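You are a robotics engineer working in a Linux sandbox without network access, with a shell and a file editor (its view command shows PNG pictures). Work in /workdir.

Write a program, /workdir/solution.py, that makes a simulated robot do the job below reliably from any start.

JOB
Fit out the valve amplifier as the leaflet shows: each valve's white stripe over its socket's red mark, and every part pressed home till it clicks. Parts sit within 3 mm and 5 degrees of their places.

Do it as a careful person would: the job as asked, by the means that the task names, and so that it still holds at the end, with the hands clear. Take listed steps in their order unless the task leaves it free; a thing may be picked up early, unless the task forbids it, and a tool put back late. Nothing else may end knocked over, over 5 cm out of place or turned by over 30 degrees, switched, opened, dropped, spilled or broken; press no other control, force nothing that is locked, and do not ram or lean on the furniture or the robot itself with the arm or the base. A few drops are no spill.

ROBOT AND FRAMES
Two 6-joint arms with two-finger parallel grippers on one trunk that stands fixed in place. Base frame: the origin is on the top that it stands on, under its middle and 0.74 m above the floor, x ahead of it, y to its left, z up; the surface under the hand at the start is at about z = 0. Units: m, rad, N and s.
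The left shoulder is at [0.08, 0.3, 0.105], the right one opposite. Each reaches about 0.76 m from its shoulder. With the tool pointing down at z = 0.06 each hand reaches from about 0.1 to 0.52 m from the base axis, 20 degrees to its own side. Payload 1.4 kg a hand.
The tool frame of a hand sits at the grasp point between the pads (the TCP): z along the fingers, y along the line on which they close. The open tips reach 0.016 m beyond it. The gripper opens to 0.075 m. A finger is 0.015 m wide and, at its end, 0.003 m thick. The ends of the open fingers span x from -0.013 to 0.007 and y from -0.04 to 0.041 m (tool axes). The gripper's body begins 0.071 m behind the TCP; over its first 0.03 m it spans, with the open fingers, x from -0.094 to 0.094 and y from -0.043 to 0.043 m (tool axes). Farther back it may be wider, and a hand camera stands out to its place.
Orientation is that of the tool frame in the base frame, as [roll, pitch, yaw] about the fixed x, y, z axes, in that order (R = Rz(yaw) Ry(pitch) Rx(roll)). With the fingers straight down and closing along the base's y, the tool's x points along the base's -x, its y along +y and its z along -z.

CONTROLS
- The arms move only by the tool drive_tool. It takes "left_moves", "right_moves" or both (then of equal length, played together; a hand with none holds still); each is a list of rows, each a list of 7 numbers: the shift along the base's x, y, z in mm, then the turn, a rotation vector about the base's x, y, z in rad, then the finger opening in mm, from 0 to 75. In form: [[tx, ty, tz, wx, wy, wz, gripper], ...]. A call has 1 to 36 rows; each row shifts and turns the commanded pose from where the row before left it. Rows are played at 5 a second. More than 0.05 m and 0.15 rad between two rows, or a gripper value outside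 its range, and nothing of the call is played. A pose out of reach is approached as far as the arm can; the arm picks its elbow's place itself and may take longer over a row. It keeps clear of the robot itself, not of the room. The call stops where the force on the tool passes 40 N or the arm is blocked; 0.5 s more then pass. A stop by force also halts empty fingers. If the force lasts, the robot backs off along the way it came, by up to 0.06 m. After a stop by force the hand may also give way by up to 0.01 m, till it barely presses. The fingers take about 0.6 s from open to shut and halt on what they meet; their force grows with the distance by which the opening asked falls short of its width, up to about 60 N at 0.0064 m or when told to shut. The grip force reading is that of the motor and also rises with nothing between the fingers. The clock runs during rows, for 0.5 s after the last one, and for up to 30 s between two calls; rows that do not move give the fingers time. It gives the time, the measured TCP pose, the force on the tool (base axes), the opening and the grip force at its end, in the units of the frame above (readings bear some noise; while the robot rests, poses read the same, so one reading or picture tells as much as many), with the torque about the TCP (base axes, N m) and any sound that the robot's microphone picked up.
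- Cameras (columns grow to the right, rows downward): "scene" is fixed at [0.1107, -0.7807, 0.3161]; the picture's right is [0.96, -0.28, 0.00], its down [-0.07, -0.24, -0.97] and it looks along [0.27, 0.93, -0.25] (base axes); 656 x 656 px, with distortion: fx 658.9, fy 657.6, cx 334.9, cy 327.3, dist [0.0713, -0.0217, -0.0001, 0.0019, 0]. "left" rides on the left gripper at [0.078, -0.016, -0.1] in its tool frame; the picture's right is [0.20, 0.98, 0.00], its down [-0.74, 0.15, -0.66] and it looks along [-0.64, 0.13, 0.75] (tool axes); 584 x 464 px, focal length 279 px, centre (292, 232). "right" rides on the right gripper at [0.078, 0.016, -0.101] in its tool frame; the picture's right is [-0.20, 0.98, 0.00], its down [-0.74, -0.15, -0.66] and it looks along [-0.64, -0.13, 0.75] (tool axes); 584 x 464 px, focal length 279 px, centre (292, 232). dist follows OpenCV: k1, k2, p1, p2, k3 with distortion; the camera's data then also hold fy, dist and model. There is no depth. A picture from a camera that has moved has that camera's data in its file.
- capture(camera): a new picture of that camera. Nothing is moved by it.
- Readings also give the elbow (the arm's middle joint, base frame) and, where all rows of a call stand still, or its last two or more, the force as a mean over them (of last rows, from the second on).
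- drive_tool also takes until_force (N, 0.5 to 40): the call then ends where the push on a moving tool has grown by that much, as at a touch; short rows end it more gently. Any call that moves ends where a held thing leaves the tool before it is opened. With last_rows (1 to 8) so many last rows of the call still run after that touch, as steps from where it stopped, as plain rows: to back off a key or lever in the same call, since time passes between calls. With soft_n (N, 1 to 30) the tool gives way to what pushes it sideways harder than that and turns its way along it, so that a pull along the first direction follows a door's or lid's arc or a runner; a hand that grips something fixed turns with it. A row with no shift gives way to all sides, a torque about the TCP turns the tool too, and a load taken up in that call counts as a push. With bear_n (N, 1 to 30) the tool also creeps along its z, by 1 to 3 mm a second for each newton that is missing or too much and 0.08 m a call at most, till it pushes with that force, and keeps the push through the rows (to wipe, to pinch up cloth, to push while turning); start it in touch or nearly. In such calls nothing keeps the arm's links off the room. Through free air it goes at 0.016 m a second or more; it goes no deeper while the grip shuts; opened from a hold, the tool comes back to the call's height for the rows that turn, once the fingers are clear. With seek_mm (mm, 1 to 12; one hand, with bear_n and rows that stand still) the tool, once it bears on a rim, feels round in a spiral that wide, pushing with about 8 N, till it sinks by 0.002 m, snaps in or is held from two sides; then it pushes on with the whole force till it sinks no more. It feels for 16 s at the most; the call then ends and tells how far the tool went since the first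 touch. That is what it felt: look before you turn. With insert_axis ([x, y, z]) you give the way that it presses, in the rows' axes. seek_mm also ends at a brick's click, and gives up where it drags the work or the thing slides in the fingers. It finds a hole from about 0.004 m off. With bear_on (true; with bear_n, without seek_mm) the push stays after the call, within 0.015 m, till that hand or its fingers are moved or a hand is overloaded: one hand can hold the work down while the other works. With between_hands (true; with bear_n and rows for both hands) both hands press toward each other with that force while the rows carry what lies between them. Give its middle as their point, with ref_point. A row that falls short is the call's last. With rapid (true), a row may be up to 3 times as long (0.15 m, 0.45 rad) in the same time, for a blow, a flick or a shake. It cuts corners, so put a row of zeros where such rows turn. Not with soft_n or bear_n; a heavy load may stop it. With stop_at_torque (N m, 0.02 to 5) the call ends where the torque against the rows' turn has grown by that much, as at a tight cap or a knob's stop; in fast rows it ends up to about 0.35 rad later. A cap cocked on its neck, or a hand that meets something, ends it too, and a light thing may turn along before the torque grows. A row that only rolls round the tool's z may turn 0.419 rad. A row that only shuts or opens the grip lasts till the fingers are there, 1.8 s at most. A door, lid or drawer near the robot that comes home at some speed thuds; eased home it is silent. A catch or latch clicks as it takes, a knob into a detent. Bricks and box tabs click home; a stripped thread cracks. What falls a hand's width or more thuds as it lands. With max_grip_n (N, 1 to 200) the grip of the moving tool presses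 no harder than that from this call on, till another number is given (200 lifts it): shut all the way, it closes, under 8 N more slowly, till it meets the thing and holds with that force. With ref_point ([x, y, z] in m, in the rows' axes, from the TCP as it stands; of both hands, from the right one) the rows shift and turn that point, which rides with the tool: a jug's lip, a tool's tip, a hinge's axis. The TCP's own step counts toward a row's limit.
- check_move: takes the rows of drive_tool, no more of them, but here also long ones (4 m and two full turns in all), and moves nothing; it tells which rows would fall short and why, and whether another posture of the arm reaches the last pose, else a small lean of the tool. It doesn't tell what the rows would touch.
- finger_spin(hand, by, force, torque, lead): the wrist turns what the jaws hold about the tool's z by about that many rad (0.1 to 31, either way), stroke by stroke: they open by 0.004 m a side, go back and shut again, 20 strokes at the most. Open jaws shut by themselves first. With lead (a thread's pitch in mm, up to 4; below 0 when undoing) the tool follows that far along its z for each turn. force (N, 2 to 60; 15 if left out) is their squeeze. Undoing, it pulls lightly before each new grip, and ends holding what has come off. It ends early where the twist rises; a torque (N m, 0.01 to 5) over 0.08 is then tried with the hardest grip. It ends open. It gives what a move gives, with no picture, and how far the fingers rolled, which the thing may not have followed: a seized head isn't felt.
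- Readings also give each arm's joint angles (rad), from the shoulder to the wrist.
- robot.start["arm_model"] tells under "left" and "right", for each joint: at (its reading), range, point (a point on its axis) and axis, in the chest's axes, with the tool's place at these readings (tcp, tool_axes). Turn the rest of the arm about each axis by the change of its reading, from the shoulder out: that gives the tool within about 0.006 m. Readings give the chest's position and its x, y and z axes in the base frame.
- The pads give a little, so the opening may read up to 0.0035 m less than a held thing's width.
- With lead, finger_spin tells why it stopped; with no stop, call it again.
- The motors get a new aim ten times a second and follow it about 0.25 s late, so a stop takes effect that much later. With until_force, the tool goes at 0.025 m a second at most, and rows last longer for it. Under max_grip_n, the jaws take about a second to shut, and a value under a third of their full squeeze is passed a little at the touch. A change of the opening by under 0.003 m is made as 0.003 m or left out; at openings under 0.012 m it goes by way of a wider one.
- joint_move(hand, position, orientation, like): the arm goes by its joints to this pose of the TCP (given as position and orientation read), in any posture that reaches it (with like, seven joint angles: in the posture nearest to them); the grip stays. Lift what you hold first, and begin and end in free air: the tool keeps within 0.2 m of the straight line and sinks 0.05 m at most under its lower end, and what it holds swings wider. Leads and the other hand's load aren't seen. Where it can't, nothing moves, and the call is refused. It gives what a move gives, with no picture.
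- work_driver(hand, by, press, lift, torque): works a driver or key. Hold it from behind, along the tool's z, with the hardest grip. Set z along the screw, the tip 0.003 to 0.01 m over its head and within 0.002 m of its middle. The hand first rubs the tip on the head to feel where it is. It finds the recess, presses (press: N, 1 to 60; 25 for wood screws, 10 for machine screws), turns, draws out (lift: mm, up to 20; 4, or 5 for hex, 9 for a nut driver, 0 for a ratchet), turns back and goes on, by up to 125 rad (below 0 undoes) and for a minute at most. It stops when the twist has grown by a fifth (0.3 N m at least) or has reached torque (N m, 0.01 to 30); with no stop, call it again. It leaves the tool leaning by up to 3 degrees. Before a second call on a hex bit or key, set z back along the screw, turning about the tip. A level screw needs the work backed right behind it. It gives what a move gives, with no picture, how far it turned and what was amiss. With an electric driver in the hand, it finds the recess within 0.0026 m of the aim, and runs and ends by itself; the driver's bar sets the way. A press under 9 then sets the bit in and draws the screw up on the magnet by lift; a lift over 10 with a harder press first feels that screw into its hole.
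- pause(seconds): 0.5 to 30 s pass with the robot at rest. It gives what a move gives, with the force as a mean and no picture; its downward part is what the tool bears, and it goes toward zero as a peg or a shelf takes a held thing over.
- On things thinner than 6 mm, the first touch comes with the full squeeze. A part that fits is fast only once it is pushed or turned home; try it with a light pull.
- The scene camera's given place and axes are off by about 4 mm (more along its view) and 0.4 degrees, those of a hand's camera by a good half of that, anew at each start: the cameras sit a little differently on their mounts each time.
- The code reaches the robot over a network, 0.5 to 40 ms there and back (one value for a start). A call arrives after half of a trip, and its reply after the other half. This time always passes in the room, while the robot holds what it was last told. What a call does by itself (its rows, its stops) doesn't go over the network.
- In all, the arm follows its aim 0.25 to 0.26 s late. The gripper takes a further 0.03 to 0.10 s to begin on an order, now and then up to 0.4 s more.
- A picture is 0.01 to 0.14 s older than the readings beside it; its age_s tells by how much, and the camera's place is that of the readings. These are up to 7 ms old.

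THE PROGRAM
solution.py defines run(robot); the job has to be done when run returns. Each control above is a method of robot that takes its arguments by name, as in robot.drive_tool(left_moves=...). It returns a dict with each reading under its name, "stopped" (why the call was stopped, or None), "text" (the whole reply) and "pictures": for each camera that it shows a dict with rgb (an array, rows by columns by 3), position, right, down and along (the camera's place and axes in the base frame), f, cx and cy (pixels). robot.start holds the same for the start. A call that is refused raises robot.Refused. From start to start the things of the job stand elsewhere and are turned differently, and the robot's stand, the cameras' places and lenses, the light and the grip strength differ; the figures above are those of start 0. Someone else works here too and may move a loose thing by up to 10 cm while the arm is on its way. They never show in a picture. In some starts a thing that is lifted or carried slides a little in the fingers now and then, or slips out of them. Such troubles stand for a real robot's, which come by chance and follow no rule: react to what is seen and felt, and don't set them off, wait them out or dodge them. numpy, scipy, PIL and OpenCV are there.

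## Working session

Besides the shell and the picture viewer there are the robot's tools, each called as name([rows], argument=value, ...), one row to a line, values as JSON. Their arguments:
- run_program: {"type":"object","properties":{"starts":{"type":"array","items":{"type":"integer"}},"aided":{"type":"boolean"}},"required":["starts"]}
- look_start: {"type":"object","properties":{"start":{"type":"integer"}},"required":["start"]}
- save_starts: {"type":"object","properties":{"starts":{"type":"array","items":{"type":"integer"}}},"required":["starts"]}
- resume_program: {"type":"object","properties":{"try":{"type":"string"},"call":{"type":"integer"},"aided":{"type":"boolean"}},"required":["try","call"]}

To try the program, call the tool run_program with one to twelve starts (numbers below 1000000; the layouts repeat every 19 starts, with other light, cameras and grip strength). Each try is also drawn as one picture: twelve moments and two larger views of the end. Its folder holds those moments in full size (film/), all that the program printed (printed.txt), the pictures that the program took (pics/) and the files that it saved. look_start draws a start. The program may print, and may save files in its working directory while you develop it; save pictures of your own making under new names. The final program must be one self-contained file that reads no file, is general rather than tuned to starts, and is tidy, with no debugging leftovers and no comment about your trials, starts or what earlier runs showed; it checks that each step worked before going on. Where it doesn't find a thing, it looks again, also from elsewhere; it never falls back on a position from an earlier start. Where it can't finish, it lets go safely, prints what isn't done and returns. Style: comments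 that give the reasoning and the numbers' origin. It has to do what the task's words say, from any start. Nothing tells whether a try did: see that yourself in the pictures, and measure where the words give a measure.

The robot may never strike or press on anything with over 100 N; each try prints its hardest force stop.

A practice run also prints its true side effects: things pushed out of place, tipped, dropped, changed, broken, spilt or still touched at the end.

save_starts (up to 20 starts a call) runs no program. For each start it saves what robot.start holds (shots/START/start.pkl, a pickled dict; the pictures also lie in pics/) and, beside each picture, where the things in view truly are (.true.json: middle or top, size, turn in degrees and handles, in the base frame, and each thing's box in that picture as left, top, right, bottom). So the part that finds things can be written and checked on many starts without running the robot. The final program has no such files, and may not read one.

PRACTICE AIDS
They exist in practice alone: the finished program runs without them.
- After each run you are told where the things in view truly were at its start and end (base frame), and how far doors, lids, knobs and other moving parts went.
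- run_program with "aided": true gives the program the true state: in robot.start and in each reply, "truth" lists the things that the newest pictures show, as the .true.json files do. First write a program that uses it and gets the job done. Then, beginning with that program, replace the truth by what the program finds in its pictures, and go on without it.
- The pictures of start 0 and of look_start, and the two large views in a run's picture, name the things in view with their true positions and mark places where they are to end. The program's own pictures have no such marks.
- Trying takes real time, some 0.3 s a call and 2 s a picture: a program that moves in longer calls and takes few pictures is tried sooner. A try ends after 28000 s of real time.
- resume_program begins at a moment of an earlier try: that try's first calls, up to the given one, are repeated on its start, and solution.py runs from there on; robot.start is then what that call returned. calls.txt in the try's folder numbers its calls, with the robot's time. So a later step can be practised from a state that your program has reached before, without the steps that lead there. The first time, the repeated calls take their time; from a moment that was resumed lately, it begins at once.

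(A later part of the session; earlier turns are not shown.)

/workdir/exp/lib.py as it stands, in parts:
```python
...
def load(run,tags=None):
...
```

```bash
cd /workdir && cat src/k_search.py src/m_seat.py src/n_job.py
```

```text
# ---------------------------------------------------------------- looking for things

def area_of(low, high, pitch):
    x, y = np.meshgrid(*(np.arange(a, b + pitch / 2, pitch) for a, b in zip(low, high)), indexing="ij")
    return np.stack([x, y, np.zeros_like(x)], -1)


# The part of the table that the hands reach, and the part that both of them reach.
TABLE, MIDDLE = ((-0.14, -0.5), (0.62, 0.52)), ((0.14, -0.22), (0.5, 0.32))


def lookouts(arm):
    """Tool poses all round an arm's foot, high enough to pass over what stands on the table."""
    around, out, turn, tilt = (grid.ravel() for grid in np.meshgrid(
        arm.sign * np.arange(-120, 41, 16) * DEG, [0.14, 0.2, 0.26, 0.32], np.arange(-90, 91, 30) * DEG,
        np.array([-22, -8, 6, 20]) * DEG))
    return poses(arm.base + np.c_[out * np.cos(around), out * np.sin(around), np.full(len(out), 0.195)],
                 tool_turn(around + turn, tilt))


def scan(cell, picture, maps, kind, grid, yaw=0.0, thing=None, block=16):
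    """Scores a kind's outline at each point of a grid: the share on edges, and the share in view."""
    out = np.zeros((2, *grid.shape[:2]))
    back = inverse(picture.camera())
    for i in range(0, grid.shape[0], block):
        for k in range(0, grid.shape[1], block):
            points = grid[i:i + block, k:k + block]
            some = apply(back, points[::5, ::5] + 0.02 * UP)
            if not (picture.shows(picture.pixels(some)) & (length(some) < 0.6)).any():
                continue
            # Within a block the outline hardly changes, so that of its middle is shifted about.
            place = upright(*points.mean((0, 1)), yaw)
            eye = inverse(back @ place)[:3, 3]
            table, whole = cell.outline(kind, place, picture.neighbour, thing)(eye), Outline(eye)
            kind.draw(whole)
            thin = 1 + len(table) // 130
            shifts = (points - place[:3, 3]).reshape(-1, 3) @ back[:3, :3].T
            scores = np.reshape(maps.score(table[::thin], back @ place, shifts), (2, *points.shape[:2]))
            out[:, i:i + block, k:k + block] = scores * thin / whole.table()[:, 9].sum()
    return out


def amplifier_in(cell, picture):
    """The amplifier's pose on the table and in the camera's frame, if the picture shows it well.

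    The two may disagree, since the camera may still be degrees off.
    """
    grid, yaws, maps = area_of(*MIDDLE, 8 * MM), np.arange(0, 360, 6) * DEG, EdgeMaps(picture, 4)
    found, in_sight = np.swapaxes([scan(cell, picture, maps, AMPLIFIER, grid, yaw, cell.amplifier) for yaw in yaws], 0, 1)
    scores, fits = found / (in_sight + 0.3), []
    for _ in range(4):
        turn, i, k = np.unravel_index(np.argmax(scores), scores.shape)
        place = upright(*grid[i, k], yaws[turn])
        outline = cell.outline(AMPLIFIER, place, picture.neighbour, cell.amplifier)
        fits.append((search_outline(picture, outline, inverse(picture.camera()) @ place, spread_of(10, 3)), place))
        scores[(np.abs(wrap(yaws - yaws[turn])) < 0.4)[:, None, None] & (length(grid - grid[i, k]) < 0.04)] = 0
    # The amplifier's outline turned by half a turn has a share of up to 0.56.
    fit, place = max(fits, key=lambda pair: pair[0].found * pair[0].share)
    return (place, fit.place) if fit.share > 0.63 and fit.found > 150 else None


def stripe_in(cell, picture, valve):
    """How far a valve's white stripe stands out in a picture (about 1 if clearly), and its yaw."""
    kind, camera = valve.kind, picture.camera()
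    outline = cell.outline(kind, valve.place(), picture.neighbour, valve)
    fit = search_outline(picture, outline, inverse(camera) @ valve.place(), spread_of(3, np.array([0.7, 0.7, 0.1])))
    angles = np.arange(0, 360, 2) * DEG
    out = np.c_[np.sin(angles), -np.cos(angles), np.zeros(len(angles))]
    points = MM * (kind.radius * out[:, None] + np.linspace(3, kind.base - 3, 7)[:, None] * UP)
    pixels = picture.pixels(apply(fit.place, points))
    others = [screen.moved(thing.place()) for thing in cell.things if thing is not valve for screen in thing.kind.screens]
    clear = ~hidden(others, camera[:3, 3], apply(valve.place(), points[:, 3])) & picture.shows(pixels).all(1)
    clear &= out @ unit(inverse(fit.place)[:3, 3]) > 0.25
    # White is bright in all three colours, and the stripe is 14 degrees wide and runs all the way up.
    white = np.quantile(picture.sample(pixels).min(-1), 0.25, axis=1)
    beside = np.maximum(np.roll(white, 9), np.roll(white, -9))
    contrast = (white - beside) / (beside + 30) * clear * np.roll(clear, 9) * np.roll(clear, -9) * fit.good
    best = np.argmax(contrast)
    weights = np.maximum(contrast - contrast[best] / 2, 0) * (out @ out[best] > 0.9) + 1e-9
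    return contrast[best], yaw_of(valve.place()) + np.angle(weights @ np.exp(1j * angles))


class Search:
    """The pictures taken since the parts last moved, and what they show."""

    def __init__(self, cell):
        self.cell, self.pictures, self.maps, self.scans = cell, [], {}, {}
        self.grid = area_of(*TABLE, 3 * MM)

    @staticmethod
    def clarity(arm, camera, points, screens=()):
        """How well each point shows from a camera pose: 1 up to 0.3 m, 0 out of sight."""
        seen = apply(inverse(camera), points)
        shows = arm.blank.shows(arm.blank.pixels(seen), 15) & ~hidden(screens, camera[:3, 3], points)
        return shows * np.minimum(0.3 / length(seen), 1) ** 3

    def look_at(self, points, weights=1.0, arms=None):
        """Takes a picture from a new side, of as many as can be of the points least seen so far."""
        cell, points = self.cell, points.reshape(-1, 3)
        screens = [screen.moved(thing.place()) for thing in cell.things for screen in thing.kind.screens]
        need = weights * np.ones(len(points))
        for picture in self.pictures:
            need *= 0.25 ** self.clarity(picture.arm, picture.camera(), points, screens)
        eyes = np.reshape([picture.camera()[:3, 3] for picture in self.pictures], (-1, 3))

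        def worth(view, screens=()):
            arm, tool = view
            camera = tool @ arm.lens.value
            return need @ self.clarity(arm, camera, points, screens) * length(eyes - camera[:3, 3]).min(initial=0.1)
        views = []
        for arm in arms or cell.arms:
            tools = lookouts(arm)
            joints, slack = arm.solve(tools)
            free = np.flatnonzero(slack > 0.12)
            free = free[Room(cell, arm, 0.0, postures=cell.other(arm).parked).gap(joints[free]) > 18 * MM]
            views += [(arm, tool) for tool in tools[free]]
        arm, tool = max(sorted(views, key=worth)[-60:], key=lambda view: worth(view, screens))
        park(cell, cell.other(arm))
        arm.order = 0.0
        travel(cell, arm, tool)
        self.pictures.append(Shot(cell, arm))
        return self.pictures[-1]

    def sight(self, picture):
        """Learns from the amplifier, if it shows where it is expected or elsewhere."""
        cell = self.cell
        if cell.amplifier and cell.measure(picture, cell.amplifier, least=0.6).good:
            return True
        found = amplifier_in(cell, picture)
        if found is None:
            return False
        spread = spread_of(np.array([20, 20, 0.3]), np.array([0.1, 0.1, 6]))
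        if not cell.amplifier:
            cell.amplifier = cell.add(AMPLIFIER, found[0], spread)
        elif picture.arm.calibrations:
            cell.belief.reset(cell.amplifier.own, found[0], spread)
        return cell.measure(picture, cell.amplifier, least=0.6, start=found[1]).good

    def amplifier(self):
        """Finds the amplifier, and sees to it that each arm has been calibrated by two views of it."""
        cell, arms = self.cell, self.cell.arms
        deck = area_of((-0.11, -0.08), (0.11, 0.08), 0.04) + AMPLIFIER.DECK * MM * UP
        for _ in range(14):
            points = apply(cell.amplifier.place(), deck) if cell.amplifier else area_of(*MIDDLE, 0.04) + 0.05 * UP
            picture = self.look_at(points, arms=arms)
            if self.sight(picture):
                picture.arm.calibrations += 1
                arms = [arm for arm in (picture.arm, cell.other(picture.arm)) if arm.calibrations < 2][:1]
                if not arms:
                    return
        raise Trouble("the amplifier is not to be seen")

    def evidence(self, kind):
        """For each point of the table, what all pictures together say for a kind standing there."""
        grid, total = self.grid + kind.stands * MM * UP, 0.0
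        for picture in self.pictures:
            if picture not in self.maps:
                self.maps[picture] = EdgeMaps(picture, 2)
            if (kind, picture) not in self.scans:
                found, in_sight = scan(self.cell, picture, self.maps[picture], kind, grid)
                # The pictures may disagree by some millimetres.
                excess = cv2.dilate(found - kind.chance * in_sight, np.ones((5, 5)))
                self.scans[kind, picture] = excess * np.minimum(0.35 / length(grid - picture.camera()[:3, 3]), 1) ** 2
            total = total + self.scans[kind, picture]
        taken = Room.POST[:1] + [solid for thing in self.cell.things for solid in thing.solids()]
        for solid in taken:
            total[solid.distance(grid + 0.01 * UP) < (kind.widest - 4) * MM] = 0
        total = cv2.blur(total, (3, 3))
        if kind in (BRASS_KNOB, SILVER_KNOB):
            # An empty stand looks much like a knob, but at least as much like itself.
            total[cv2.dilate(self.evidence(STAND), np.ones((11, 11))) > 0.7 * total] = 0
        return total

    def part(self, kind):
        """Looks till one more part of a kind stands out, closer where there may be one."""
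        cell, table = self.cell, area_of(*TABLE, 0.04).reshape(-1, 3)
        out = np.min([length(table - arm.base) for arm in cell.arms], 0)
        table = table[(0.08 < out) & (out < 0.52)]
        for looks in range(14):
            evidence = self.evidence(kind)
            best = np.unravel_index(np.argmax(evidence), evidence.shape)
            spot = self.grid[best] + kind.stands * MM * UP
            rival = evidence[length(self.grid - self.grid[best]) > 0.04].max()
            # Other things gather up to 0.15, a grey part on a grey table sometimes no more. After
            # some further looks it is enough that nothing else comes near.
            if evidence[best] > 0.3 or looks >= 4 and evidence[best] > max(0.1, 2.5 * rival):
                break
            picture = self.look_at(np.vstack([table, spot + kind.height * MM / 2 * UP]),
                                   np.r_[np.ones(len(table)), 1000 * evidence[best]])
            cell.measure(picture, cell.amplifier, least=0.6)
        else:
            raise Trouble(f"no {kind.name} is to be seen")
        keyed = isinstance(kind, Valve)
        thing = cell.add(kind, pose(spot), spread_of(np.array([5, 5, 0.4 if keyed else 2]), 0.2))
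        views = sorted(self.pictures, key=lambda picture: -self.scans[kind, picture][best])[:3]
        for picture in views:
            cell.measure(picture, thing)
        if keyed:
            cell.add(STAND, raised(thing.place(), -STAND.height * MM), spread_of(3, 0.2))
        return thing

    def stripe(self, valve):
        """Finds a valve's yaw. A gleam may pass for the stripe in one picture, but not in two."""
        cell, sightings = self.cell, {}
        around = np.arange(0, 360, 30) * DEG
        points = apply(valve.place(), MM * np.c_[20 * np.cos(around), 20 * np.sin(around), np.full(12, 6)])
        for _ in range(8):
            for picture in self.pictures:
                if picture not in sightings:
                    sightings[picture] = stripe_in(cell, picture, valve)
            contrast, yaws = np.array(list(sightings.values())).T
            agree = np.abs(wrap(yaws[:, None] - yaws)) < 10 * DEG
            votes = agree @ np.clip(contrast - 0.2, 0, 0.5)
            if votes.max() > 0.7:
                chosen = agree[np.argmax(votes)] & (contrast > 0.2)
                yaw = np.angle(contrast[chosen] @ np.exp(1j * yaws[chosen]))
                valve.own.value = upright(*valve.place()[:3, 3], yaw)
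                cell.belief.reset(valve.own, valve.own.value, spread_of(np.array([2, 2, 0.4]), np.array([0.2, 0.2, 4])))
                for picture in np.array(list(sightings))[chosen]:
                    cell.measure(picture, valve)
                return
            guess = yaws[np.argmax(votes)] - math.pi / 2 - yaw_of(valve.place())
            self.look_at(points, 1 + 100 * votes.max() * (np.cos(around - guess) > 0.8))
        raise Trouble(f"the stripe of a {valve.kind.name} is not to be seen")


def survey(cell, steps):
    """Finds the amplifier and the parts for these steps, whatever was believed before."""
    for arm in cell.arms:
        park(cell, arm)
    cell.things = [thing for thing in cell.things if thing is cell.amplifier or thing.bearer]
    search = Search(cell)
    search.amplifier()
    # The parts that are easiest to tell come first, so that they can't be taken for the others.
    for kind in (GUARD, LARGE_VALVE, SMALL_VALVE, CAN, BRASS_KNOB, SILVER_KNOB):
        for step in steps:
            if step.kind is kind:
                search.part(kind)
    for thing in cell.loose():
        if isinstance(thing.kind, Valve):
            search.stripe(thing)


# ---------------------------------------------------------------- seating a part

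class Seating:
    """Brings the part in an arm's hand home, watched by both hands' cameras."""

    def __init__(self, cell, arm, step, heading):
        self.cell, self.arm, self.step, self.heading = cell, arm, step, heading
        self.thing, self.eyes, self.clicks = arm.load, [arm], cell.clicks

    def place(self, height, aside=(0, 0, 0)):
        """The part's pose at a height above its seat; aside is in x, y and yaw."""
        yaw = 0.0 if self.step.keyed else self.heading - heading_of(inverse(self.thing.own.value))
        return self.cell.amplifier.place() @ self.step.seat @ upright(*aside[:2], height, yaw + aside[2])

    def goal(self, height, aside=(0, 0, 0)):
        return self.place(height, aside) @ inverse(self.thing.own.value)

    def offset(self):
        """The part's pose, from its seat."""
        return inverse(self.cell.amplifier.place() @ self.step.seat) @ self.thing.place()

    def unknowns(self):
        return self.thing.unknowns() + self.cell.amplifier.unknowns()

    def depth(self):
        return self.step.mouth - self.offset()[2, 3]

    def clicked(self):
        return self.cell.clicks > self.clicks

    def look(self, play):
        cell, thing = self.cell, self.thing
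        cell.belief.loosen(thing.own, play ** 2 * in_hand_spread(thing, (1, 0.2, 1), (1, 2, 1)))
        found = expected = 0.0
        for arm in self.eyes:
            picture = Shot(cell, arm)
            for other in [cell.amplifier] + cell.fitted():
                fit = cell.measure(picture, other)
                found, expected = found + fit.found, expected + fit.expected
            cell.measure(picture, thing, slide_spread(thing) if arm is self.arm else None)
        if expected > 80 and found < 0.33 * expected:
            raise Trouble("the amplifier is not where it was")

    def call_helper(self):
        helper, step = self.cell.other(self.arm), self.step
        heights = step.clear + 30 * MM, 0.0, step.mouth + 4 * MM
        postures = self.arm.solve(np.array([self.goal(height) for height in heights]), self.arm.joints())[0]
        view = side_view(self.cell, helper, self.thing, self.place(heights[-1]), postures)
        if view is not None:
            helper.order = 0.0
            travel(self.cell, helper, view)
            self.eyes.append(helper)

    def note_rim(self):
        """A part that rests on the rim tells its height, which one camera alone judges worst."""
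        resting = self.offset()
        resting[2, 3] = self.step.mouth - 0.5 * MM
        touch = Fit(resting, np.diag([0, 0, 1, 0, 0, 0]) / MM ** 2, np.zeros(6))
        self.cell.belief.loosen(self.thing.own, in_hand_spread(self.thing, (0.7, 0.1, 0.7), (0.3, 0.3, 0.3)))
        self.cell.belief.learn(self.offset, self.unknowns(), touch, np.zeros((6, 6)))

    def enter(self):
        """Sets the part down on its mouth, again and again, till it sinks in.

        Dragging it about would only bend the soft wrist. Each landing is a little off by chance,
        and what the landings have in common is trimmed away. Later ones spiral outward.
        """
        arm, step, trim = self.arm, self.step, np.zeros(3)
        for attempt in range(24):
            if attempt % 3 == 0:
                arm.go(self.goal(step.mouth + 5 * MM, trim), pace=6 * MM)
                self.look(0.4)
            wide = math.sqrt(max(attempt - 4, 0))
            spot = wide * np.array([0.55 * MM * math.cos(2.4 * attempt), 0.55 * MM * math.sin(2.4 * attempt),
                                    step.keyed * DEG * math.sin(1.9 * attempt)])
            aims = arm.aims_for([self.goal(step.mouth + z * MM, spot + trim) for z in (5, 5, 3.5, 2, 0.5, -1)])
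            arm.play(np.vstack([np.linspace(arm.aim, aims[0], 4)[1:-1], aims, aims[-1] + arm.lead(arm.read, 1.0)]))
            landing, start = self.offset(), arm.chain.tool(arm.read)
            arm.push(start, 7.0, 4)
            if self.depth() > 1.0 * MM:
                # Pins whose tips have caught in their holes may still bind till they are turned a little.
                for turn in (0, 3, -3)[:1 + 2 * step.keyed]:
                    turned = pose(start[:3, 3], about_z(turn * DEG) @ start[:3, :3])
                    arm.push(turned, 12.0, 3)
                    if self.depth() > step.sunk or self.clicked():
                        return turned
                arm.push(start, 7.0, 2)
            self.note_rim()
            trim[:2] -= 0.5 * (landing[:2, 3] - spot[:2])
        raise Trouble(f"the {step.name} does not find its way in")

    def press(self, start):
        """Pushes harder step by step till the part clicks, then eases off."""
        for force in np.arange(16.0, FIRM, 4):
            if self.clicked() or self.arm.push(start, force, 3):
                break
        self.arm.ease_off(start)

    def regrip(self):
        """Lets a part that is jammed in its guide right itself, and takes it anew."""
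        arm, thing = self.arm, self.thing
        self.look(1.0)
        place = self.place(self.offset()[2, 3])
        hold = pose(place[:3, 3] + self.step.grip * UP, arm.place()[:3, :3])
        let_go(self.cell, arm, self.step)
        arm.settle(hold, np.zeros(3), 1.0 * MM)
        arm.fingers(0)
        if not arm.grips(thing.kind):
            arm.fingers(self.step.release)
            raise Trouble(f"the fingers missed the {self.step.name}")
        thing.bearer, thing.own.value, arm.load = arm, inverse(arm.place()) @ place, thing
        self.cell.belief.reset(thing.own, thing.own.value, in_hand_spread(thing, (1.5, 0.6, 1.5), (2, 2, 1.5)))

    def run(self):
        cell, arm, thing, step = self.cell, self.arm, self.thing, self.step
        travel(cell, arm, self.goal(step.clear + 25 * MM))
        self.call_helper()
        self.look(1.0)
        arm.settle(self.goal(step.clear + 8 * MM), thing.own.value[:3, 3], 1.2 * MM)
        for _ in range(3):
            self.press(self.enter())
            if not self.clicked():
                self.regrip()
                self.press(arm.chain.tool(arm.read))
            if self.clicked():
                break
        else:
            raise Trouble(f"the {step.name} does not click")
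        yaw = yaw_of(self.offset())
        let_go(cell, arm, step)
        thing.bearer = cell.amplifier
        cell.belief.reset(thing.own, step.seat @ upright(0, 0, 0, yaw), spread_of(0.3, np.array([0.4, 0.4, 2])))
        step.done = True
        arm.rise(step.exit)


# ---------------------------------------------------------------- the job

def wake(cell):
    """Lifts the hands out from among the parts, and measures where their cameras sit."""
    for arm in cell.arms:
        here = arm.place()[:3, 3]
        # The wrist can't keep the fingers plumb that high up, so they swing outward on the way.
        arm.go(pose([*here[:2], 0.24], tool_turn(bearing(arm, here), 32 * DEG)), pace=25 * MM)
    for arm in cell.arms:
        park(cell, arm)
        if not cell.find_fingers(arm):
            arm.go(arm.parking @ upright(0, 0, 0, 40 * DEG * arm.sign))
            cell.find_fingers(arm)
            arm.go(arm.parking)


def choose(cell, step):
    """The part for a step and the best way to hold it, turned or set elsewhere first if need be."""
    for last in (False, False, True):
        ways = []
        for thing in [thing for thing in cell.loose() if thing.kind is step.kind]:
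            picks = {arm: pick_costs(cell, arm, thing, step, thing.place()) for arm in cell.arms}
            seats = {arm: seat_costs(cell, arm, thing, step) for arm in cell.arms}
            ways += [(Grasp(arm, picks[arm], seats[arm], step.keyed), thing, picks, seats) for arm in cell.arms]
        # Of two alike parts the nearer one comes first, since it stands in the way of the other.
        grasp, thing, picks, seats = min(ways, key=lambda way: min(way[0].cost, 99) + 3 * way[1].place()[0, 3])
        if step.keyed:
            cost, angle, turning = min((way for arm in cell.arms for way in twists(arm, picks[arm], seats[arm], step)),
                                       key=lambda way: way[0])
        else:
            cost = min(costs.min() for costs in seats.values()) + 0.5
        if last or grasp.cost <= cost + 1.5:
            break
        if step.keyed:
            twist(cell, thing, step, angle, turning)
        else:
            relay(cell, thing, step, picks, seats)
    if not np.isfinite(grasp.cost):
        raise Trouble(f"no hand can bring the {step.name} to its place")
    return thing, grasp


def fit_part(cell, step):
    thing, grasp = choose(cell, step)
    take(cell, thing, step, grasp)
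    Seating(cell, grasp.arm, step, grasp.put_heading).run()


def empty_hands(cell, step):
    """Puts a part that is still held back where it came from."""
    for arm in cell.arms:
        if arm.load:
            arm.rise(20 * MM)
            park(cell, cell.other(arm))
            carry_to(cell, arm, step, arm.load.home)


def run(robot):
    cell, steps, setbacks = Cell(robot), leaflet(), 0
    wake(cell)
    while steps and setbacks < 8:
        try:
            empty_hands(cell, steps[0])
            survey(cell, steps)
            for step in steps:
                fit_part(cell, step)
        except (Trouble, robot.Refused) as trouble:
            setbacks += 1
            print(f"Looking again, since {trouble}.")
        steps = [step for step in steps if not step.done]
    for arm in cell.arms:
        park(cell, arm)
    print("Not done: " + ", ".join(step.name for step in steps) if steps else "All parts have clicked home.")
```

```bash
cd /workdir && cat src/b_edges.py src/b_maps.py exp/dev.py exp/build.py exp/sum.py
```

```text
# ---------------------------------------------------------------- fitting shapes to pictures
# The arms' readings are some millimetres and degrees off, but a hand's camera is rigid with its
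# fingers. So whatever has to be exact is measured from that camera, by laying the known outline
# of a thing over the edges in the picture.

# What the inner side of an edge has more of than the outer side, as weights on red, green, blue.
ANY = np.zeros(3)
LIGHT = np.array([1, 1, 1]) / 3
DARK = -LIGHT
RED = np.array([1, -0.7, -0.3])
BLUE = np.array([-0.8, -0.2, 1])
YELLOW = np.array([0.6, 0.4, -1])
BRASS = np.array([0.6, 0.1, -1.2])


class Outline:
    """Points on the edges of a thing as seen from an eye, in the thing's own frame.

    Each has the normal of the plane through the eye and the edge, pointing to the outer side,
    the colour of the inner side and a weight. Shapes are given in millimetres.
    """

    def __init__(self, eye):
        self.eye, self.rows = np.asarray(eye) / MM, []

    def add(self, points, normals, colour, weight):
        n = len(points)
        self.rows.append(np.c_[points * MM, unit(normals), np.tile(colour, (n, 1)), np.full(n, weight)])

    def curve(self, points, tangents, outward, colour, weight):
        normals = np.cross(tangents, points - self.eye)
        self.add(points, normals * np.sign((normals * outward).sum(-1))[:, None], colour, weight)

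    def line(self, a, b, outward, colour=ANY, weight=1.0, pitch=3.0):
        a, b = np.array(a, float), np.array(b, float)
        n = max(2, int(length(b - a) / pitch))
        self.curve(a + np.outer((np.arange(n) + 0.5) / n, b - a), b - a, outward, colour, weight)

    def ring(self, centre, radius, colour=ANY, weight=1.0, half=None, pitch=2.0):
        """A level circle; half is "near" or "far" for a rim whose other half is another edge."""
        n = max(10, int(2 * math.pi * radius / pitch))
        angle = 2 * math.pi * (np.arange(n) + 0.5) / n
        out = np.c_[np.cos(angle), np.sin(angle), np.zeros(n)]
        if half:
            facing = out @ (self.eye - centre) > radius
            out = out[facing == (half == "near")]
        self.curve(centre + radius * out, np.cross(UP, out), out, colour, weight)

    def bore(self, low, high, radius, colour):
        """The outline of what is seen through an upright tube about the origin, from above."""
        for z, other, half in ((low, high, "far"), (high, low, "near")):
            self.ring(np.array([0.0, 0.0, z]), radius, colour, half=half)
            rim = self.rows[-1][:, :3] / MM
            passes = self.eye + (rim - self.eye) * (other - self.eye[2]) / (z - self.eye[2])
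            self.rows[-1] = self.rows[-1][length(passes[:, :2]) < radius]

    def flanks(self, centre, profile, colour=ANY, weight=1.0, pitch=2.0):
        """The two sides of a turned shape, whose profile is a list of (height, radius)."""
        eye = self.eye - [*centre, 0]
        for (z0, r0), (z1, r1) in zip(profile, profile[1:]):
            n = max(1, int(math.hypot(z1 - z0, r1 - r0) / pitch))
            share = (np.arange(n) + 0.5) / n
            z, r, slope = z0 + share * (z1 - z0), r0 + share * (r1 - r0), (r1 - r0) / (z1 - z0)
            cosine = (r - slope * (z - eye[2])) / max(math.hypot(eye[0], eye[1]), 1e-6)
            seen = np.abs(cosine) < 1
            z, r = z[seen], r[seen]
            for side in (-1, 1):
                angle = math.atan2(eye[1], eye[0]) + side * np.arccos(cosine[seen])
                c, s = np.cos(angle), np.sin(angle)
                self.add(np.c_[centre[0] + r * c, centre[1] + r * s, z],
                         np.c_[c, s, np.full(len(z), -slope)], colour, weight)

    def table(self, solids=()):
        """Rows of point, normal, colour and weight, less those behind the solids."""
        rows = np.vstack(self.rows)
        return rows[~hidden(solids, self.eye * MM, rows[:, :3])]


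class Picture:
    def __init__(self, data):
        self.rgb = data["rgb"].astype(np.float32)
        self.smooth = cv2.GaussianBlur(self.rgb, (0, 0), 0.7)
        self.height, self.width = self.rgb.shape[:2]
        self.focal = np.array([data["f"], data.get("fy", data["f"])])
        self.centre = np.array([data["cx"], data["cy"]]) - 0.5
        self.bend = np.asarray(data.get("dist", [0, 0]))[:2]
        axes = Rotation.from_matrix(np.array([data["right"], data["down"], data["along"]]).T)
        self.read = pose(data["position"], axes.as_matrix())
        self.open = np.ones((self.height, self.width), np.uint8)

    def pixels(self, points):
        """Where points, given in the camera's frame, show; far outside for those behind it."""
        depth = points[..., 2:]
        flat = np.clip(points[..., :2] / np.maximum(depth, 1e-6), -1.5, 1.5)
        r2 = (flat ** 2).sum(-1, keepdims=True)
        flat = flat * (1 + self.bend[0] * r2 + self.bend[1] * r2 ** 2)
        return np.where(depth > 0.01, flat * self.focal + self.centre, -999.0)

    def rays(self, pixels):
        flat = bent = (np.asarray(pixels, float) - self.centre) / self.focal
        for _ in range(4):
            r2 = (flat ** 2).sum(-1, keepdims=True)
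            flat = bent / (1 + self.bend[0] * r2 + self.bend[1] * r2 ** 2)
        return np.concatenate([flat, np.ones_like(flat[..., :1])], -1)

    def shows(self, pixels, border=4):
        x, y = np.rint(pixels[..., 0]).astype(int), np.rint(pixels[..., 1]).astype(int)
        inside = (x >= border) & (y >= border) & (x < self.width - border) & (y < self.height - border)
        return inside & (self.open[np.clip(y, 0, self.height - 1), np.clip(x, 0, self.width - 1)] > 0)

    def sample(self, pixels, image=None):
        image = self.smooth if image is None else image
        count = pixels[..., 0].size
        grid = np.zeros((-(-count // 256) * 256 + 256, 2), np.float32)
        grid[:count] = pixels.reshape(-1, 2)
        out = cv2.remap(image, grid.reshape(-1, 256, 2), None, cv2.INTER_LINEAR,
                        borderMode=cv2.BORDER_REPLICATE)
        return out.reshape(len(grid), -1)[:count].reshape(pixels.shape[:-1] + image.shape[2:])


class EdgeSearch:
    """The edges that a picture shows across an outline, within reach pixels of each of its points."""

    STEP = 0.5

    def __init__(self, picture, table, place, reach):
        pixels = picture.pixels(apply(place, table[:, :3]))
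        seen = picture.shows(pixels)
        table, self.pixels = table[seen], pixels[seen]
        self.picture, self.points, self.weight = picture, table[:, :3], table[:, 9]
        self.normals = unit((table[:, 3:6] @ place[:3, :3].T)[:, :2])
        count = int(reach / self.STEP) + 3
        self.offsets = self.STEP * np.arange(-count, count + 1)
        across = self.pixels[:, None] + self.offsets[:, None] * self.normals[:, None]
        along = (self.normals[:, ::-1] * [0.8, -0.8])[:, None]
        colours = sum(picture.sample(across + k * along) for k in (-1, 0, 1)) / 3
        fall = colours[:, :-2] - colours[:, 2:]
        keyed = (fall * table[:, None, 6:9]).sum(-1)
        free = ~table[:, 6:9].any(1)
        keyed[free] = length(fall[free]) / math.sqrt(3)
        self.offsets = self.offsets[1:-1]
        left, mid, right = keyed[:, :-2], keyed[:, 1:-1], keyed[:, 2:]
        peak = (mid > left) & (mid >= right) & picture.shows(across[:, 2:-2], 1)
        # Contrast counts against the brightness there, so that shade does not matter; it levels
        # off, so that one glaring edge does not outvote the right one.
        contrast = np.maximum(mid / (colours[:, 2:-2].mean(-1) + 40) - 0.012, 0) * peak
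        strength = contrast ** 2 / (contrast ** 2 + 0.04 ** 2) * (1 + np.minimum(contrast, 0.3))
        exact = self.offsets[1:-1] + self.STEP * (right - left) / np.maximum(2 * (2 * mid - left - right), 1e-6)
        best = np.argsort(-strength, axis=1)[:, :2 + int(reach / 2)]
        self.strength = np.take_along_axis(strength, best, 1)
        self.found = np.take_along_axis(np.clip(exact, -99, 99), best, 1)

    def shift(self, place):
        return ((self.picture.pixels(apply(place, self.points)) - self.pixels) * self.normals).sum(1)

    def pull(self, shift, blur):
        """For each point, how far off its likeliest edges lie, and how far to trust that (0 to 1)."""
        gap = self.found - shift[:, None]
        votes = self.strength * np.exp(-0.5 * (gap / blur) ** 2)
        total = votes.sum(1)
        return (votes * gap).sum(1) / np.maximum(total, 1e-9), total / (total + 0.15)

    def slopes(self, place):
        """How each point's shift grows with a nudge of the thing."""
        p = apply(place, self.points)
        flat = self.normals * self.picture.focal / p[:, 2:]
        push = np.c_[flat, -(flat * p[:, :2]).sum(1) / p[:, 2]] @ place[:3, :3]
        return np.c_[push, np.cross(self.points, push)]

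    def score(self, shift, blur):
        votes = self.strength * np.exp(-0.5 * ((self.found - shift[..., None]) / blur) ** 2)
        return np.minimum(votes.max(-1), 1) @ self.weight


class Fit:
    """A thing's pose in a camera's frame and what the edges alone tell of a nudge of it.

    found is the weight of the outline that lies on edges, share its part of all that is in view.
    """

    def __init__(self, place, information=None, drive=None, found=0.0, expected=1.0):
        self.place, self.information, self.drive = place, information, drive
        self.found, self.expected, self.share = found, expected, found / expected
        # True fits have shares of 0.5 to 0.9; an outline laid on other things has up to 0.35.
        self.good = self.share >= 0.4 and found >= 12


# The edges' errors are not independent, so each is counted as if it were this many pixels off.
EDGE_NOISE = 1.0


def fit_outline(picture, outline, start, spread, prior=None, blurs=(3.0, 1.5, 0.8, 0.6)):
    """Moves a thing from start till its outline lies on the picture's edges.

    outline(eye) gives the table of edges. The prior pose (start, if none) with its covariance
    holds what the picture leaves open.
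    """
    place, prior = start, start if prior is None else prior
    stiffness = np.linalg.inv(spread)
    for blur in blurs:
        search = EdgeSearch(picture, outline(inverse(place)[:3, 3]), place, 2.5 * blur + 1)
        if len(search.points) < 8:
            return Fit(start)
        for _ in range(5):
            gap, trust = search.pull(search.shift(place), blur)
            slopes = search.slopes(place)
            weight = search.weight * trust / max(EDGE_NOISE, blur) ** 2
            information, drive = slopes.T @ (weight[:, None] * slopes), slopes.T @ (weight * gap)
            step = np.linalg.solve(information + stiffness, drive + stiffness @ step_between(place, prior))
            place = place @ nudge(step)
    return Fit(place, information, drive - information @ step,
               search.score(search.shift(place), 0.8), search.weight.sum())


def search_outline(picture, outline, start, spread, tries=3):
    """Like fit_outline, for a start that may be farther off than the edges are apart.

    Poses are drawn from the prior, scored against the edges, and the best few are fitted.
    """
    table = outline(inverse(start)[:3, 3])
    table = table[::1 + len(table) // 250]
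    probe = EdgeSearch(picture, table, start, 1)
    if len(probe.points) < 8:
        return Fit(start)
    root = np.linalg.cholesky(spread)
    reach = float(np.clip(2.5 * np.median(length(probe.slopes(start) @ root)), 4, 30))
    search = EdgeSearch(picture, table, start, reach)
    slopes = search.slopes(start) @ root
    draws = np.random.default_rng(0).normal(size=(1500, 6))
    draws[0] = 0
    shifts = draws @ slopes.T
    scores = search.score(shifts, max(1.2, reach / 12)) / search.weight.sum() - 0.002 * (draws ** 2).sum(1)
    fits = []
    for _ in range(tries):
        best = int(np.argmax(scores))
        fits.append(fit_outline(picture, outline, start @ nudge(root @ draws[best]), spread, start,
                                (2.0, 1.2, 0.8, 0.6)))
        scores[np.abs(shifts - shifts[best]).mean(1) < max(1.5, reach / 10)] = -1
    return max(fits, key=lambda fit: fit.found * fit.share)


def spread_of(shift, turn, about=(0, 0, 0), axes=np.eye(3)):
    """The covariance of a nudge, from deviations in millimetres and degrees.

    Each is one number, or three for the given axes; the turns are about the given point.
    """
    carry = np.block([[axes, np.cross(np.eye(3), about) @ axes], [np.zeros((3, 3)), axes]])
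    return carry @ np.diag(np.r_[np.ones(3) * shift * MM, np.ones(3) * turn * DEG] ** 2) @ carry.T


class EdgeMaps:
    """How much more than by chance a picture has, within slack pixels, an edge of a given colour
    and direction. It scores an outline at many places at once."""

    WAYS = 16

    def __init__(self, picture, slack):
        self.picture, self.slack, self.maps = picture, slack, {}
        bright = picture.smooth.mean(-1, keepdims=True) + 40
        self.slopes = [cv2.Sobel(picture.smooth, cv2.CV_32F, i, 1 - i) / (8 * bright) for i in (1, 0)]

    def of(self, colour):
        if colour not in self.maps:
            if any(colour):
                x, y = (slope @ np.float32(colour) for slope in self.slopes)
                contrast, angle, period = np.hypot(x, y), np.arctan2(-y, -x), 2 * math.pi
            else:
                xx, xy, yy = ((self.slopes[i] * self.slopes[k]).mean(-1) for i, k in ((0, 0), (0, 1), (1, 1)))
                contrast, angle, period = np.sqrt(xx + yy), np.arctan2(2 * xy, xx - yy) / 2, math.pi
            # On a plain table a faint edge tells as much as a strong one does amid clutter.
            usual = 0.006 + cv2.blur(contrast, (10 * self.slack + 1,) * 2)
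            strength = self.picture.open * contrast ** 3 / (contrast ** 3 + usual ** 3)
            disc = cv2.getStructuringElement(cv2.MORPH_ELLIPSE, (2 * self.slack + 1,) * 2)
            layers = []
            for way in np.arange(self.WAYS) * 2 * math.pi / self.WAYS:
                aligned = np.abs((angle - way + period / 2) % period - period / 2) < 20 * DEG
                near = cv2.dilate(np.float32(strength * aligned), disc)
                layers.append(np.int8(100 * (near - cv2.blur(near, (10 * self.slack + 1,) * 2))))
            self.maps[colour] = np.array(layers)
        return self.maps[colour]

    def score(self, table, place, shifts):
        """For each shift of the thing, in the camera's axes: the weight on edges, and that in view."""
        pixels = self.picture.pixels(np.float32(apply(place, table[:, :3])) + np.float32(shifts)[:, None])
        weight = self.picture.shows(pixels) * table[:, 9]
        x, y = (np.clip(np.rint(pixels[..., i]).astype(int), 0, size - 1)
                for i, size in enumerate((self.picture.width, self.picture.height)))
        normals = table[:, 3:6] @ place[:3, :3].T
        ways = np.rint(np.arctan2(normals[:, 1], normals[:, 0]) * self.WAYS / (2 * math.pi)).astype(int) % self.WAYS
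        found = np.zeros(len(shifts))
        for colour in set(map(tuple, table[:, 6:9])):
            some = (table[:, 6:9] == colour).all(1)
            found += (self.of(colour)[ways[some], y[:, some], x[:, some]] * weight[:, some]).sum(1) / 100
        return found, weight.sum(1)
import pickle, time as _time, traceback
np.set_printoptions(precision=1,suppress=True,linewidth=200)
_LOG=open('log.txt','w')
def say(*a): print(*a,file=_LOG,flush=True)
def overlay(picture,items,S=2,gamma=0.7):
    im=cv2.resize(((picture.rgb[...,::-1]/255)**gamma*255).astype(np.uint8),None,fx=S,fy=S,interpolation=cv2.INTER_CUBIC)
    for table,place in items:
        s=EdgeSearch(picture,table,place,3)
        if not len(s.points): continue
        gap,tr=s.pull(s.shift(place),0.8)
        for p,t in zip(s.pixels,tr):
            cv2.circle(im,tuple(np.rint(((p+0.5)*S-0.5)*8).astype(int)),8,(0,255,0) if t>0.6 else (0,0,255),-1,cv2.LINE_AA,3)
    return np.ascontiguousarray(im[::-1,::-1])
U6=np.array([1e3]*3+[57.3]*3)
class Spy:
    def __init__(s,robot): s.r=robot; s.Refused=robot.Refused; s.start=robot.start; s.n=0; s.truth=robot.start.get('truth'); s.pics=[]; s.calls=[]; s.last=robot.start
    def __getattr__(s,name):
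        def call(**k):
            r=getattr(s.r,name)(**k); s.n+=1
            if r.get('truth'): s.truth=r['truth']
            s.calls.append((name,k,r))
            if name=='capture': s.pics.append((s.n,k['camera'],r,s.last))
            else:
                s.last=r
                h='left' if 'left_moves' in k or k.get('hand')=='left' else 'right'
                extra={a:b for a,b in r.items() if not a.startswith(('left_','right_','chest')) and 'joints allow' not in a and a not in('text','time','truth','pictures','stops so far') and b}
                say('  #%d'%s.n,h[0],len(k.get(h+'_moves',[])),np.array(r[h+'_position'])*1e3,'F',np.array(r.get(h+'_mean force',r[h+'_wrist_force'])),'w%.1f'%(r[h+'_gripper_width']*1e3),extra or '')
            return r
        return call
    def save(s): pickle.dump(s.pics,open('log.pkl','wb')); pickle.dump([(n,k,r) for n,k,r in s.calls if n!='capture'],open('moves.pkl','wb'))
NAMES={'amplifier':'valve amplifier','large valve':'large valve','small valve':'small valve','guard':'valve guard','shield can':'shield can','brass knob':'balance knob','silver knob':'volume knob'}
def true_place(t,kind):
    z=t['foot_top_z'][0]+(0.014 if isinstance(kind,Valve) else 0)
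    return upright(*t['centre'][:2],z,t['yaw']*DEG)
def truth_of(cell,thing):
    c=[t for t in cell.robot.truth or [] if t['name']==NAMES.get(thing.kind.name)]
    if not c: return None
    return min(c,key=lambda t: length(np.array(t['centre'][:2])-thing.place()[:2,3]))
def fmt(P): return '%s y%.1f l%.1f'%(P[:3,3]*1e3,yaw_of(P)/DEG,lean_of(P)/DEG)
def from_truth(cell):
    out={}
    for kind in (AMPLIFIER,LARGE_VALVE,SMALL_VALVE,GUARD,CAN,BRASS_KNOB,SILVER_KNOB):
        out[kind]=[cell.add(kind,true_place(t,kind),spread_of(np.array([0.4,0.4,0.4]),np.array([0.2,0.2,1 if kind is not GUARD else 3]))) for t in sorted(cell.robot.truth,key=lambda t:t['centre'][0]) if t['name']==NAMES[kind.name]]
    return out
#HOOKS
def hook(owner,name,after=None,before=None):
    old=owner[name] if isinstance(owner,dict) else getattr(owner,name)
    def new(*a,**k):
        if before: before(*a,**k)
        r=old(*a,**k)
        if after: after(r,*a,**k)
        return r
    if isinstance(owner,dict): owner[name]=new
    else: setattr(owner,name,new)
G=globals(); DEV={}
def _pre(cell,p,t,*a,**k): DEV['was']=inverse(p.camera())@t.place(); DEV['cell']=cell
def _m(f,cell,p,t,*a,**k):
    tr=truth_of(cell,t) if t.kind.name in NAMES else None
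    rel=''; step=DEV.get('step')
    if isinstance(t.bearer,Arm) and step is not None:
        rel='rel '+fmt(inverse(cell.amplifier.place()@step.seat)@t.place())
        ta=truth_of(cell,cell.amplifier)
        if ta: DEV['amp']=true_place(ta,AMPLIFIER)
        if tr and 'amp' in DEV: rel+=' T '+str((inverse(DEV['amp']@step.seat)@true_place(tr,t.kind))[:3,3]*1e3)+' y%.0f l%s'%(wrap(tr['yaw']*DEG-yaw_of(DEV['amp']))/DEG,tr['tilt'])
    elif tr: rel=fmt(t.place())+' | T %s %s %s'%(np.rint(np.array(tr['centre'][:2]+tr['foot_top_z'][:1])*1e3),tr['yaw'],tr['tilt'])
    else: rel=fmt(t.place())
    if f.found>0: say('  see #%d'%p.n,p.arm.side[0],t.kind.name[:9],'%.2f %.0f'%(f.share,f.found),'' if f.good else 'BAD','sur',step_between(DEV['was'],f.place)*U6,rel)
    p.items=getattr(p,'items',[])+[(cell.outline(t.kind,t.place(),p.neighbour,t)(inverse(f.place)[:3,3]),f.place)]
    if DEV.get('shown') is not None and DEV['shown'] is not p: flush()
    DEV['shown']=p
def flush():
    p=DEV.get('shown')
    if p is not None: cv2.imwrite('ov_%03d.jpg'%p.n,overlay(p,p.items))
hook(Cell,'measure',_m,_pre)
hook(Shot,'__init__',lambda r,s,cell,arm:setattr(s,'n',cell.robot.n))
hook(Cell,'find_fingers',lambda r,c,a:say('fingers',a.side,r))
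hook(G,'fit_part',before=lambda cell,step:(DEV.update(step=step),say('=====',step.name,'t=%.0f'%cell.state['time'])))
hook(G,'take',before=lambda cell,thing,step,g,**k:say('== take',g.arm.side,'cost %.1f tilt %.0f heading %.0f put %.0f'%(g.cost,g.tilt/DEG,g.heading/DEG,g.put_heading/DEG)))
hook(G,'twist',before=lambda cell,v,step,angle,g:say('== twist',angle/DEG))
hook(G,'bare_spots',lambda r,cell:say('== relay spots',len(r),r[:4,:2].ravel()*1e3))
hook(G,'side_view',lambda r,*a:r is None and say('== no helper'))
hook(G,'amplifier_in',lambda r,c,p:say('== amp',None if r is None else fmt(r[0])))
hook(G,'stripe_in',lambda r,c,p,v:r[0]>0.1 and say('  stripe #%d'%p.n,v.kind.name[:5],'%.0f %.2f %.0f'%(v.place()[0,3]*1e3,r[0],wrap(r[1])/DEG)))
def _ev(r,s,kind):
    if kind is STAND: return
    i=np.unravel_index(np.argmax(r),r.shape); say('  evid',kind.name[:6],len(s.pictures),'%.2f'%r[i],s.grid[i][:2]*1e3,'rival %.2f'%r[length(s.grid-s.grid[i])>0.04].max())
hook(Search,'evidence',_ev)
hook(Seating,'note_rim',before=lambda s:say('   rim',fmt(s.offset()),'depth %.1f'%(s.depth()*1e3)))
hook(Seating,'enter',lambda r,s:say('   in',fmt(s.offset()),'depth %.1f'%(s.depth()*1e3)))
hook(Seating,'regrip',before=lambda s:say('== regrip'))
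hook(Trouble,'__init__',before=lambda s,*a:say('== TROUBLE',a,[f.name for f in traceback.extract_stack()[4:-2] if f.name!='new']))
def _quit(r,s,*a):
    DEV['troubles']=DEV.get('troubles',0)+1
    if 'to be seen' in a[0] or DEV['troubles']>3: raise KeyError(a[0])
hook(Trouble,'__init__',_quit)
_run=run
def run(robot):
    robot=Spy(robot); t=_time.process_time()
    try: _run(robot)
    except KeyError as e: print('QUIT',e)
    finally:
        robot.save(); flush(); say('== cpu %.0f'%(_time.process_time()-t))
import glob,sys
src=''.join(open(f).read() for f in sorted(glob.glob('/workdir/src/[a-z]_*.py')))
for f in sys.argv[1:]: src+='\n\n'+open(f).read()
open('/workdir/solution.py','w').write(src)
compile(src,'solution.py','exec')
import sys,glob,re
for d in sorted(glob.glob(f'/workdir/runs/{sys.argv[1]}*')):
    L=open(d+'/log.txt').read().split('\n'); out=[]; rims=0; n=0
    for l in L:
        if l.startswith('====='):
            out.append('|'+l.split()[1][:3]+'@'+str(n))
        elif l.startswith('== take'): out.append(l.split()[2][0]+'t'+l.split()[6])
        elif l.startswith('   rim'): rims+=1
        elif l.startswith('   in'): out.append('r%d'%rims); rims=0
        elif l.startswith('== amp'): out.append('A' if 'None' not in l else 'a?')
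        elif l.startswith('=='): out.append('<'+l[3:110 if 'TROUBLE' in l else 14]+'>')
        m=re.match(r'  #(\d+)',l)
        if m:
            n=int(m.group(1))
            if 'snap' in l: out.append('*')
            elif '{' in l: out.append('#%d'%n+l[l.index('{'):][:70])
    print(d.split('/')[-1],'L%d'%(int(d.split('start')[1])%19),' '.join(out)); print()
```

```bash
cd /workdir && python3 - <<'E'
import pickle,numpy as np
np.set_printoptions(precision=3,suppress=True,linewidth=200)
for run in ('026_start115','026_start120'):
    M=pickle.load(open(f'runs/{run}/moves.pkl','rb'))
    for i,(n,k,r) in enumerate(M):
        if 'out of reach' in r['text']:
            print(run,i,n,{a:np.array(b) for a,b in k.items()})
            print(M[i-1][2]['text'][:1200]); print('----')
            print(r['text']); print('======'); break
E
grep -n "== " runs/026_start115/log.txt | head -40; cat exp/sim.py
```

```text
026_start115 82 drive_tool {'left_moves': array([[  0.205,  -0.464, -10.513,  -0.001,   0.004,   0.001,  49.1  ],
       [ -0.147,   0.082, -11.309,   0.   ,  -0.001,  -0.   ,  49.1  ],
       [ -0.146,   0.084, -11.312,   0.   ,  -0.001,  -0.   ,  49.1  ],
       [ -0.145,   0.086, -11.315,   0.   ,  -0.001,  -0.   ,  49.1  ],
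       [ -0.144,   0.089, -11.319,   0.   ,  -0.001,  -0.   ,  49.1  ],
       [ -0.142,   0.092, -11.323,   0.   ,  -0.001,  -0.   ,  49.1  ],
       [  0.   ,   0.   ,   0.   ,   0.   ,   0.   ,   0.   ,  49.1  ]])}
time: 285.6
left_position: [0.2223, 0.4074, 0.1383]
left_orientation: [3.005, 0.977, 2.866]
left_wrist_force: [0.1, 0.4, 0.8]
left_moment: [-0.01, 0.01, 0.0]
left_gripper_width: 0.0494
left_finger_force: 0.1
left_joint angles: [-1.176, -0.714, 0.0, 2.403, 1.056, 0.644, -1.182]
left_elbow: [0.0011, 0.159, 0.3052]
right_position: [0.272, -0.3968, 0.2729]
right_orientation: [3.093, 0.539, 2.677]
right_wrist_force: [-0.3, 0.2, -0.1]
right_moment: [-0.01, -0.03, 0.01]
right_gripper_width: 0.0
right_finger_force: 40.7
right_joint angles: [-0.464, -0.305, 0.0, 1.506, 1.401, 1.522, 0.0]
right_elbow: [0.007, -0.273, 0.3571]
left joints allow a turn about the tool's z of: [0.873, -3.84]
chest position: [-0.0001, -0.0001, 0.105]
chest axes: [[1.0, 0.0, 0.0], [0.0, 1.0, 0.0], [0.0, 0.0, 1.0]]
----
time: 287.4
left_position: [0.2223, 0.4082, 0.0834]
left_orientation: [2.995, 0.981, 2.859]
left_wrist_force: [1.2, -0.3, 0.1]
left_moment: [-0.01, 0.01, 0.03]
left_gripper_width: 0.0494
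left_finger_force: 0.0
left_joint angles: [-1.18, -0.721, 0.0, 2.627, 0.834, 0.641, -1.182]
left_elbow: [0.0009, 0.1579, 0.3042]
left hand out of reach, approached as far as the arm can: row 6 (row 6: the arm would meet the robot's body; short by 0.012 m and 0.0 rad)
right_position: [0.272, -0.3969, 0.2729]
right_orientation: [3.093, 0.539, 2.677]
right_wrist_force: [-0.4, 0.7, 0.1]
right_moment: [-0.01, -0.03, 0.02]
right_gripper_width: 0.0
right_finger_force: 40.3
right_joint angles: [-0.464, -0.305, 0.0, 1.506, 1.401, 1.522, 0.0]
right_elbow: [0.007, -0.273, 0.3571]
left joints allow a turn about the tool's z of: [0.873, 0.0]
chest position: [-0.0001, -0.0001, 0.105]
chest axes: [[1.0, 0.0, 0.0], [0.0, 1.0, 0.0], [0.0, 0.0, 1.0]]
======
026_start120 225 drive_tool {'right_moves': array([[-15.763,  -0.151,  -8.525,  -0.033,  -0.005,   0.096,  53.   ],
       [-11.198,  -1.182,  -6.143,  -0.024,  -0.006,   0.071,  53.   ],
       [-10.872,  -2.056,  -6.086,  -0.023,  -0.007,   0.072,  53.   ],
       [-11.595,  -3.266,  -6.689,  -0.026,  -0.01 ,   0.081,  53.   ],
       [ -9.759, -13.244,  -9.501,  -0.055,  -0.02 ,  -0.006,  53.   ],
       [ -7.017, -18.939,  -8.434,  -0.063,  -0.041,  -0.051,  53.   ],
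       [ -2.513,  -9.544,  -3.   ,  -0.027,  -0.027,  -0.025,  53.   ],
       [  0.   ,   0.   ,   0.   ,   0.   ,   0.   ,   0.   ,  53.   ]])}
time: 591.5
left_position: [0.2517, 0.4001, 0.2607]
left_orientation: [3.134, 0.45, -2.688]
left_wrist_force: [-0.2, 0.0, 0.4]
left_moment: [0.02, -0.01, 0.01]
left_gripper_width: 0.0004
left_finger_force: 0.1
left_joint angles: [-0.48, -0.304, 0.0, 1.531, 1.464, 1.567, -0.023]
left_elbow: [0.0081, 0.2729, 0.357]
right_position: [0.1249, -0.124, 0.1224]
right_orientation: [-2.92, -0.227, -0.337]
right_wrist_force: [-0.7, 1.8, 1.4]
right_moment: [-0.03, -0.03, -0.07]
right_gripper_width: 0.0534
right_finger_force: 0.1
right_joint angles: [1.702, -0.433, 0.0, 2.244, 1.227, 1.869, -1.145]
right_elbow: [0.072, -0.3899, 0.3451]
right joints allow a turn about the tool's z of: [3.665, -0.873]
chest position: [0.0001, -0.0, 0.1049]
chest axes: [[1.0, 0.0, 0.0], [0.0, 1.0, 0.0], [0.0, 0.0, 1.0]]
stops so far: 1
----
time: 593.4
left_position: [0.2517, 0.4001, 0.2608]
left_orientation: [3.134, 0.45, -2.688]
left_wrist_force: [-0.2, -0.5, -0.6]
left_moment: [0.0, -0.01, 0.04]
left_gripper_width: 0.0004
left_finger_force: 0.1
left_joint angles: [-0.48, -0.304, 0.0, 1.531, 1.464, 1.567, -0.023]
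left_elbow: [0.0081, 0.2729, 0.357]
right_position: [0.057, -0.1615, 0.0767]
right_orientation: [3.136, -0.328, -0.016]
right_wrist_force: [3.9, -0.2, -2.0]
right_moment: [0.04, 0.01, 0.01]
right_gripper_width: 0.0534
right_finger_force: 0.1
right_joint angles: [2.18, -0.298, 0.0, 2.368, 1.271, 1.833, -0.92]
right_elbow: [0.0929, -0.3469, 0.3568]
right hand out of reach, approached as far as the arm can: row 7 (row 7: the arm would meet the robot's body; short by 0.009 m and 0.035 rad)
right joints allow a turn about the tool's z of: [0.0, -0.698]
chest position: [0.0001, -0.0, 0.1049]
chest axes: [[1.0, 0.0, 0.0], [0.0, 1.0, 0.0], [0.0, 0.0, 1.0]]
stops so far: 1
======
8:== amp [268. 148.   0.] y-96.0 l0.0
93:===== first large valve t=152
94:== take left cost 0.0 tilt 30 heading 90 put 90
131:===== second large valve t=200
132:== take left cost 0.0 tilt 30 heading 40 put 40
187:===== small valve t=268
188:== take left cost 1.2 tilt 60 heading 80 put 80
197:== TROUBLE ('the left arm stopped: left hand out of reach, approached as far as the arm can',) ['run', 'fit_part', 'take', 'go', 'move']
265:===== small valve t=413
266:== take left cost 1.3 tilt 60 heading 80 put 80
272:== TROUBLE ('the left arm stopped: left hand out of reach, approached as far as the arm can',) ['run', 'fit_part', 'take', 'go', 'move']
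343:===== small valve t=549
344:== take left cost 1.3 tilt 60 heading 80 put 80
350:== TROUBLE ('the left arm stopped: left hand out of reach, approached as far as the arm can',) ['run', 'fit_part', 'take', 'go', 'move']
417:===== small valve t=683
418:== take left cost 1.3 tilt 60 heading 80 put 80
424:== TROUBLE ('the left arm stopped: left hand out of reach, approached as far as the arm can',) ['run', 'fit_part', 'take', 'go', 'move']
425:== cpu 237
from lib import *
from t2 import truth
def say(*a): print(*a)
_d=open('/workdir/exp/dev.py').read(); exec(_d[_d.index('U6='):_d.index('#HOOKS')])
class Fake:
    def __init__(s,n):
        s.start=pickle.load(open(f'/workdir/shots/{n}/start.pkl','rb')); s.truth=truth(n)
        if not any(t['name']=='balance knob' for t in s.truth):
            v=[t for t in s.truth if t['name']=='small valve'][0]; a=(v['yaw']+90)*DEG
            s.truth.append(dict(name='balance knob',centre=[v['centre'][0]-0.075*math.cos(a),v['centre'][1]-0.075*math.sin(a),0.014],foot_top_z=[0.004,0.024],yaw=0))
def make(n):
    cell=Cell(Fake(n)); T=from_truth(cell); cell.amplifier=T[AMPLIFIER][0]
    for v in T[LARGE_VALVE]+T[SMALL_VALVE]: cell.add(STAND,upright(*v.place()[:2,3],0.004),spread_of(0.4,0.2))
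    for arm in cell.arms: arm.read=arm.parked[0]
    return cell,T
if __name__=='__main__':
  import time,lib
  for n in range(int(sys.argv[1]),19,2):
    cell,T=make(n); out=[]; t=time.time()
    def twist(cell,v,step,angle,g): out.append('tw%d'%round(angle/DEG)); v.own.value=v.own.value@upright(0,0,0,angle)
    def relay(cell,thing,step,picks,seats):
        out.append('relay(%.1f %.1f)'%(min(p.min() for p in picks.values()),min(p.min() for p in seats.values()))); thing.own.value=pose([0.14,-0.05,0])
    lib.twist=twist; lib.relay=relay
    for step in leaflet():
        try: thing,g=choose(cell,step)
        except Trouble as e: out.append(str(e)); continue
        arm=g.arm; helper=cell.other(arm); seat=cell.amplifier.place()@step.seat
        goals=np.array([pose(seat[:3,3]+(step.grip+h)*UP,tool_turn(g.put_heading+yaw_of(seat),g.tilt)) for h in (step.clear+0.03,0,step.mouth+0.004)])
        v=side_view(cell,helper,thing,raised(seat,step.mouth+0.004),arm.solve(goals)[0])
        gap=Room(cell,arm,step.release,[thing],seat[:3,3]).gap(arm.solve(goals)[0]).min()
        out.append('%s%.1f t%d g%d%s'%(g.arm.side[0],g.cost,round(g.tilt/DEG),min(gap*1e3,99),'' if v is not None else ' NOH'))
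        thing.bearer=cell.amplifier; thing.own.value=step.seat
    print(n,'|'.join(out),'%.0fs'%(time.time()-t),flush=True)
```

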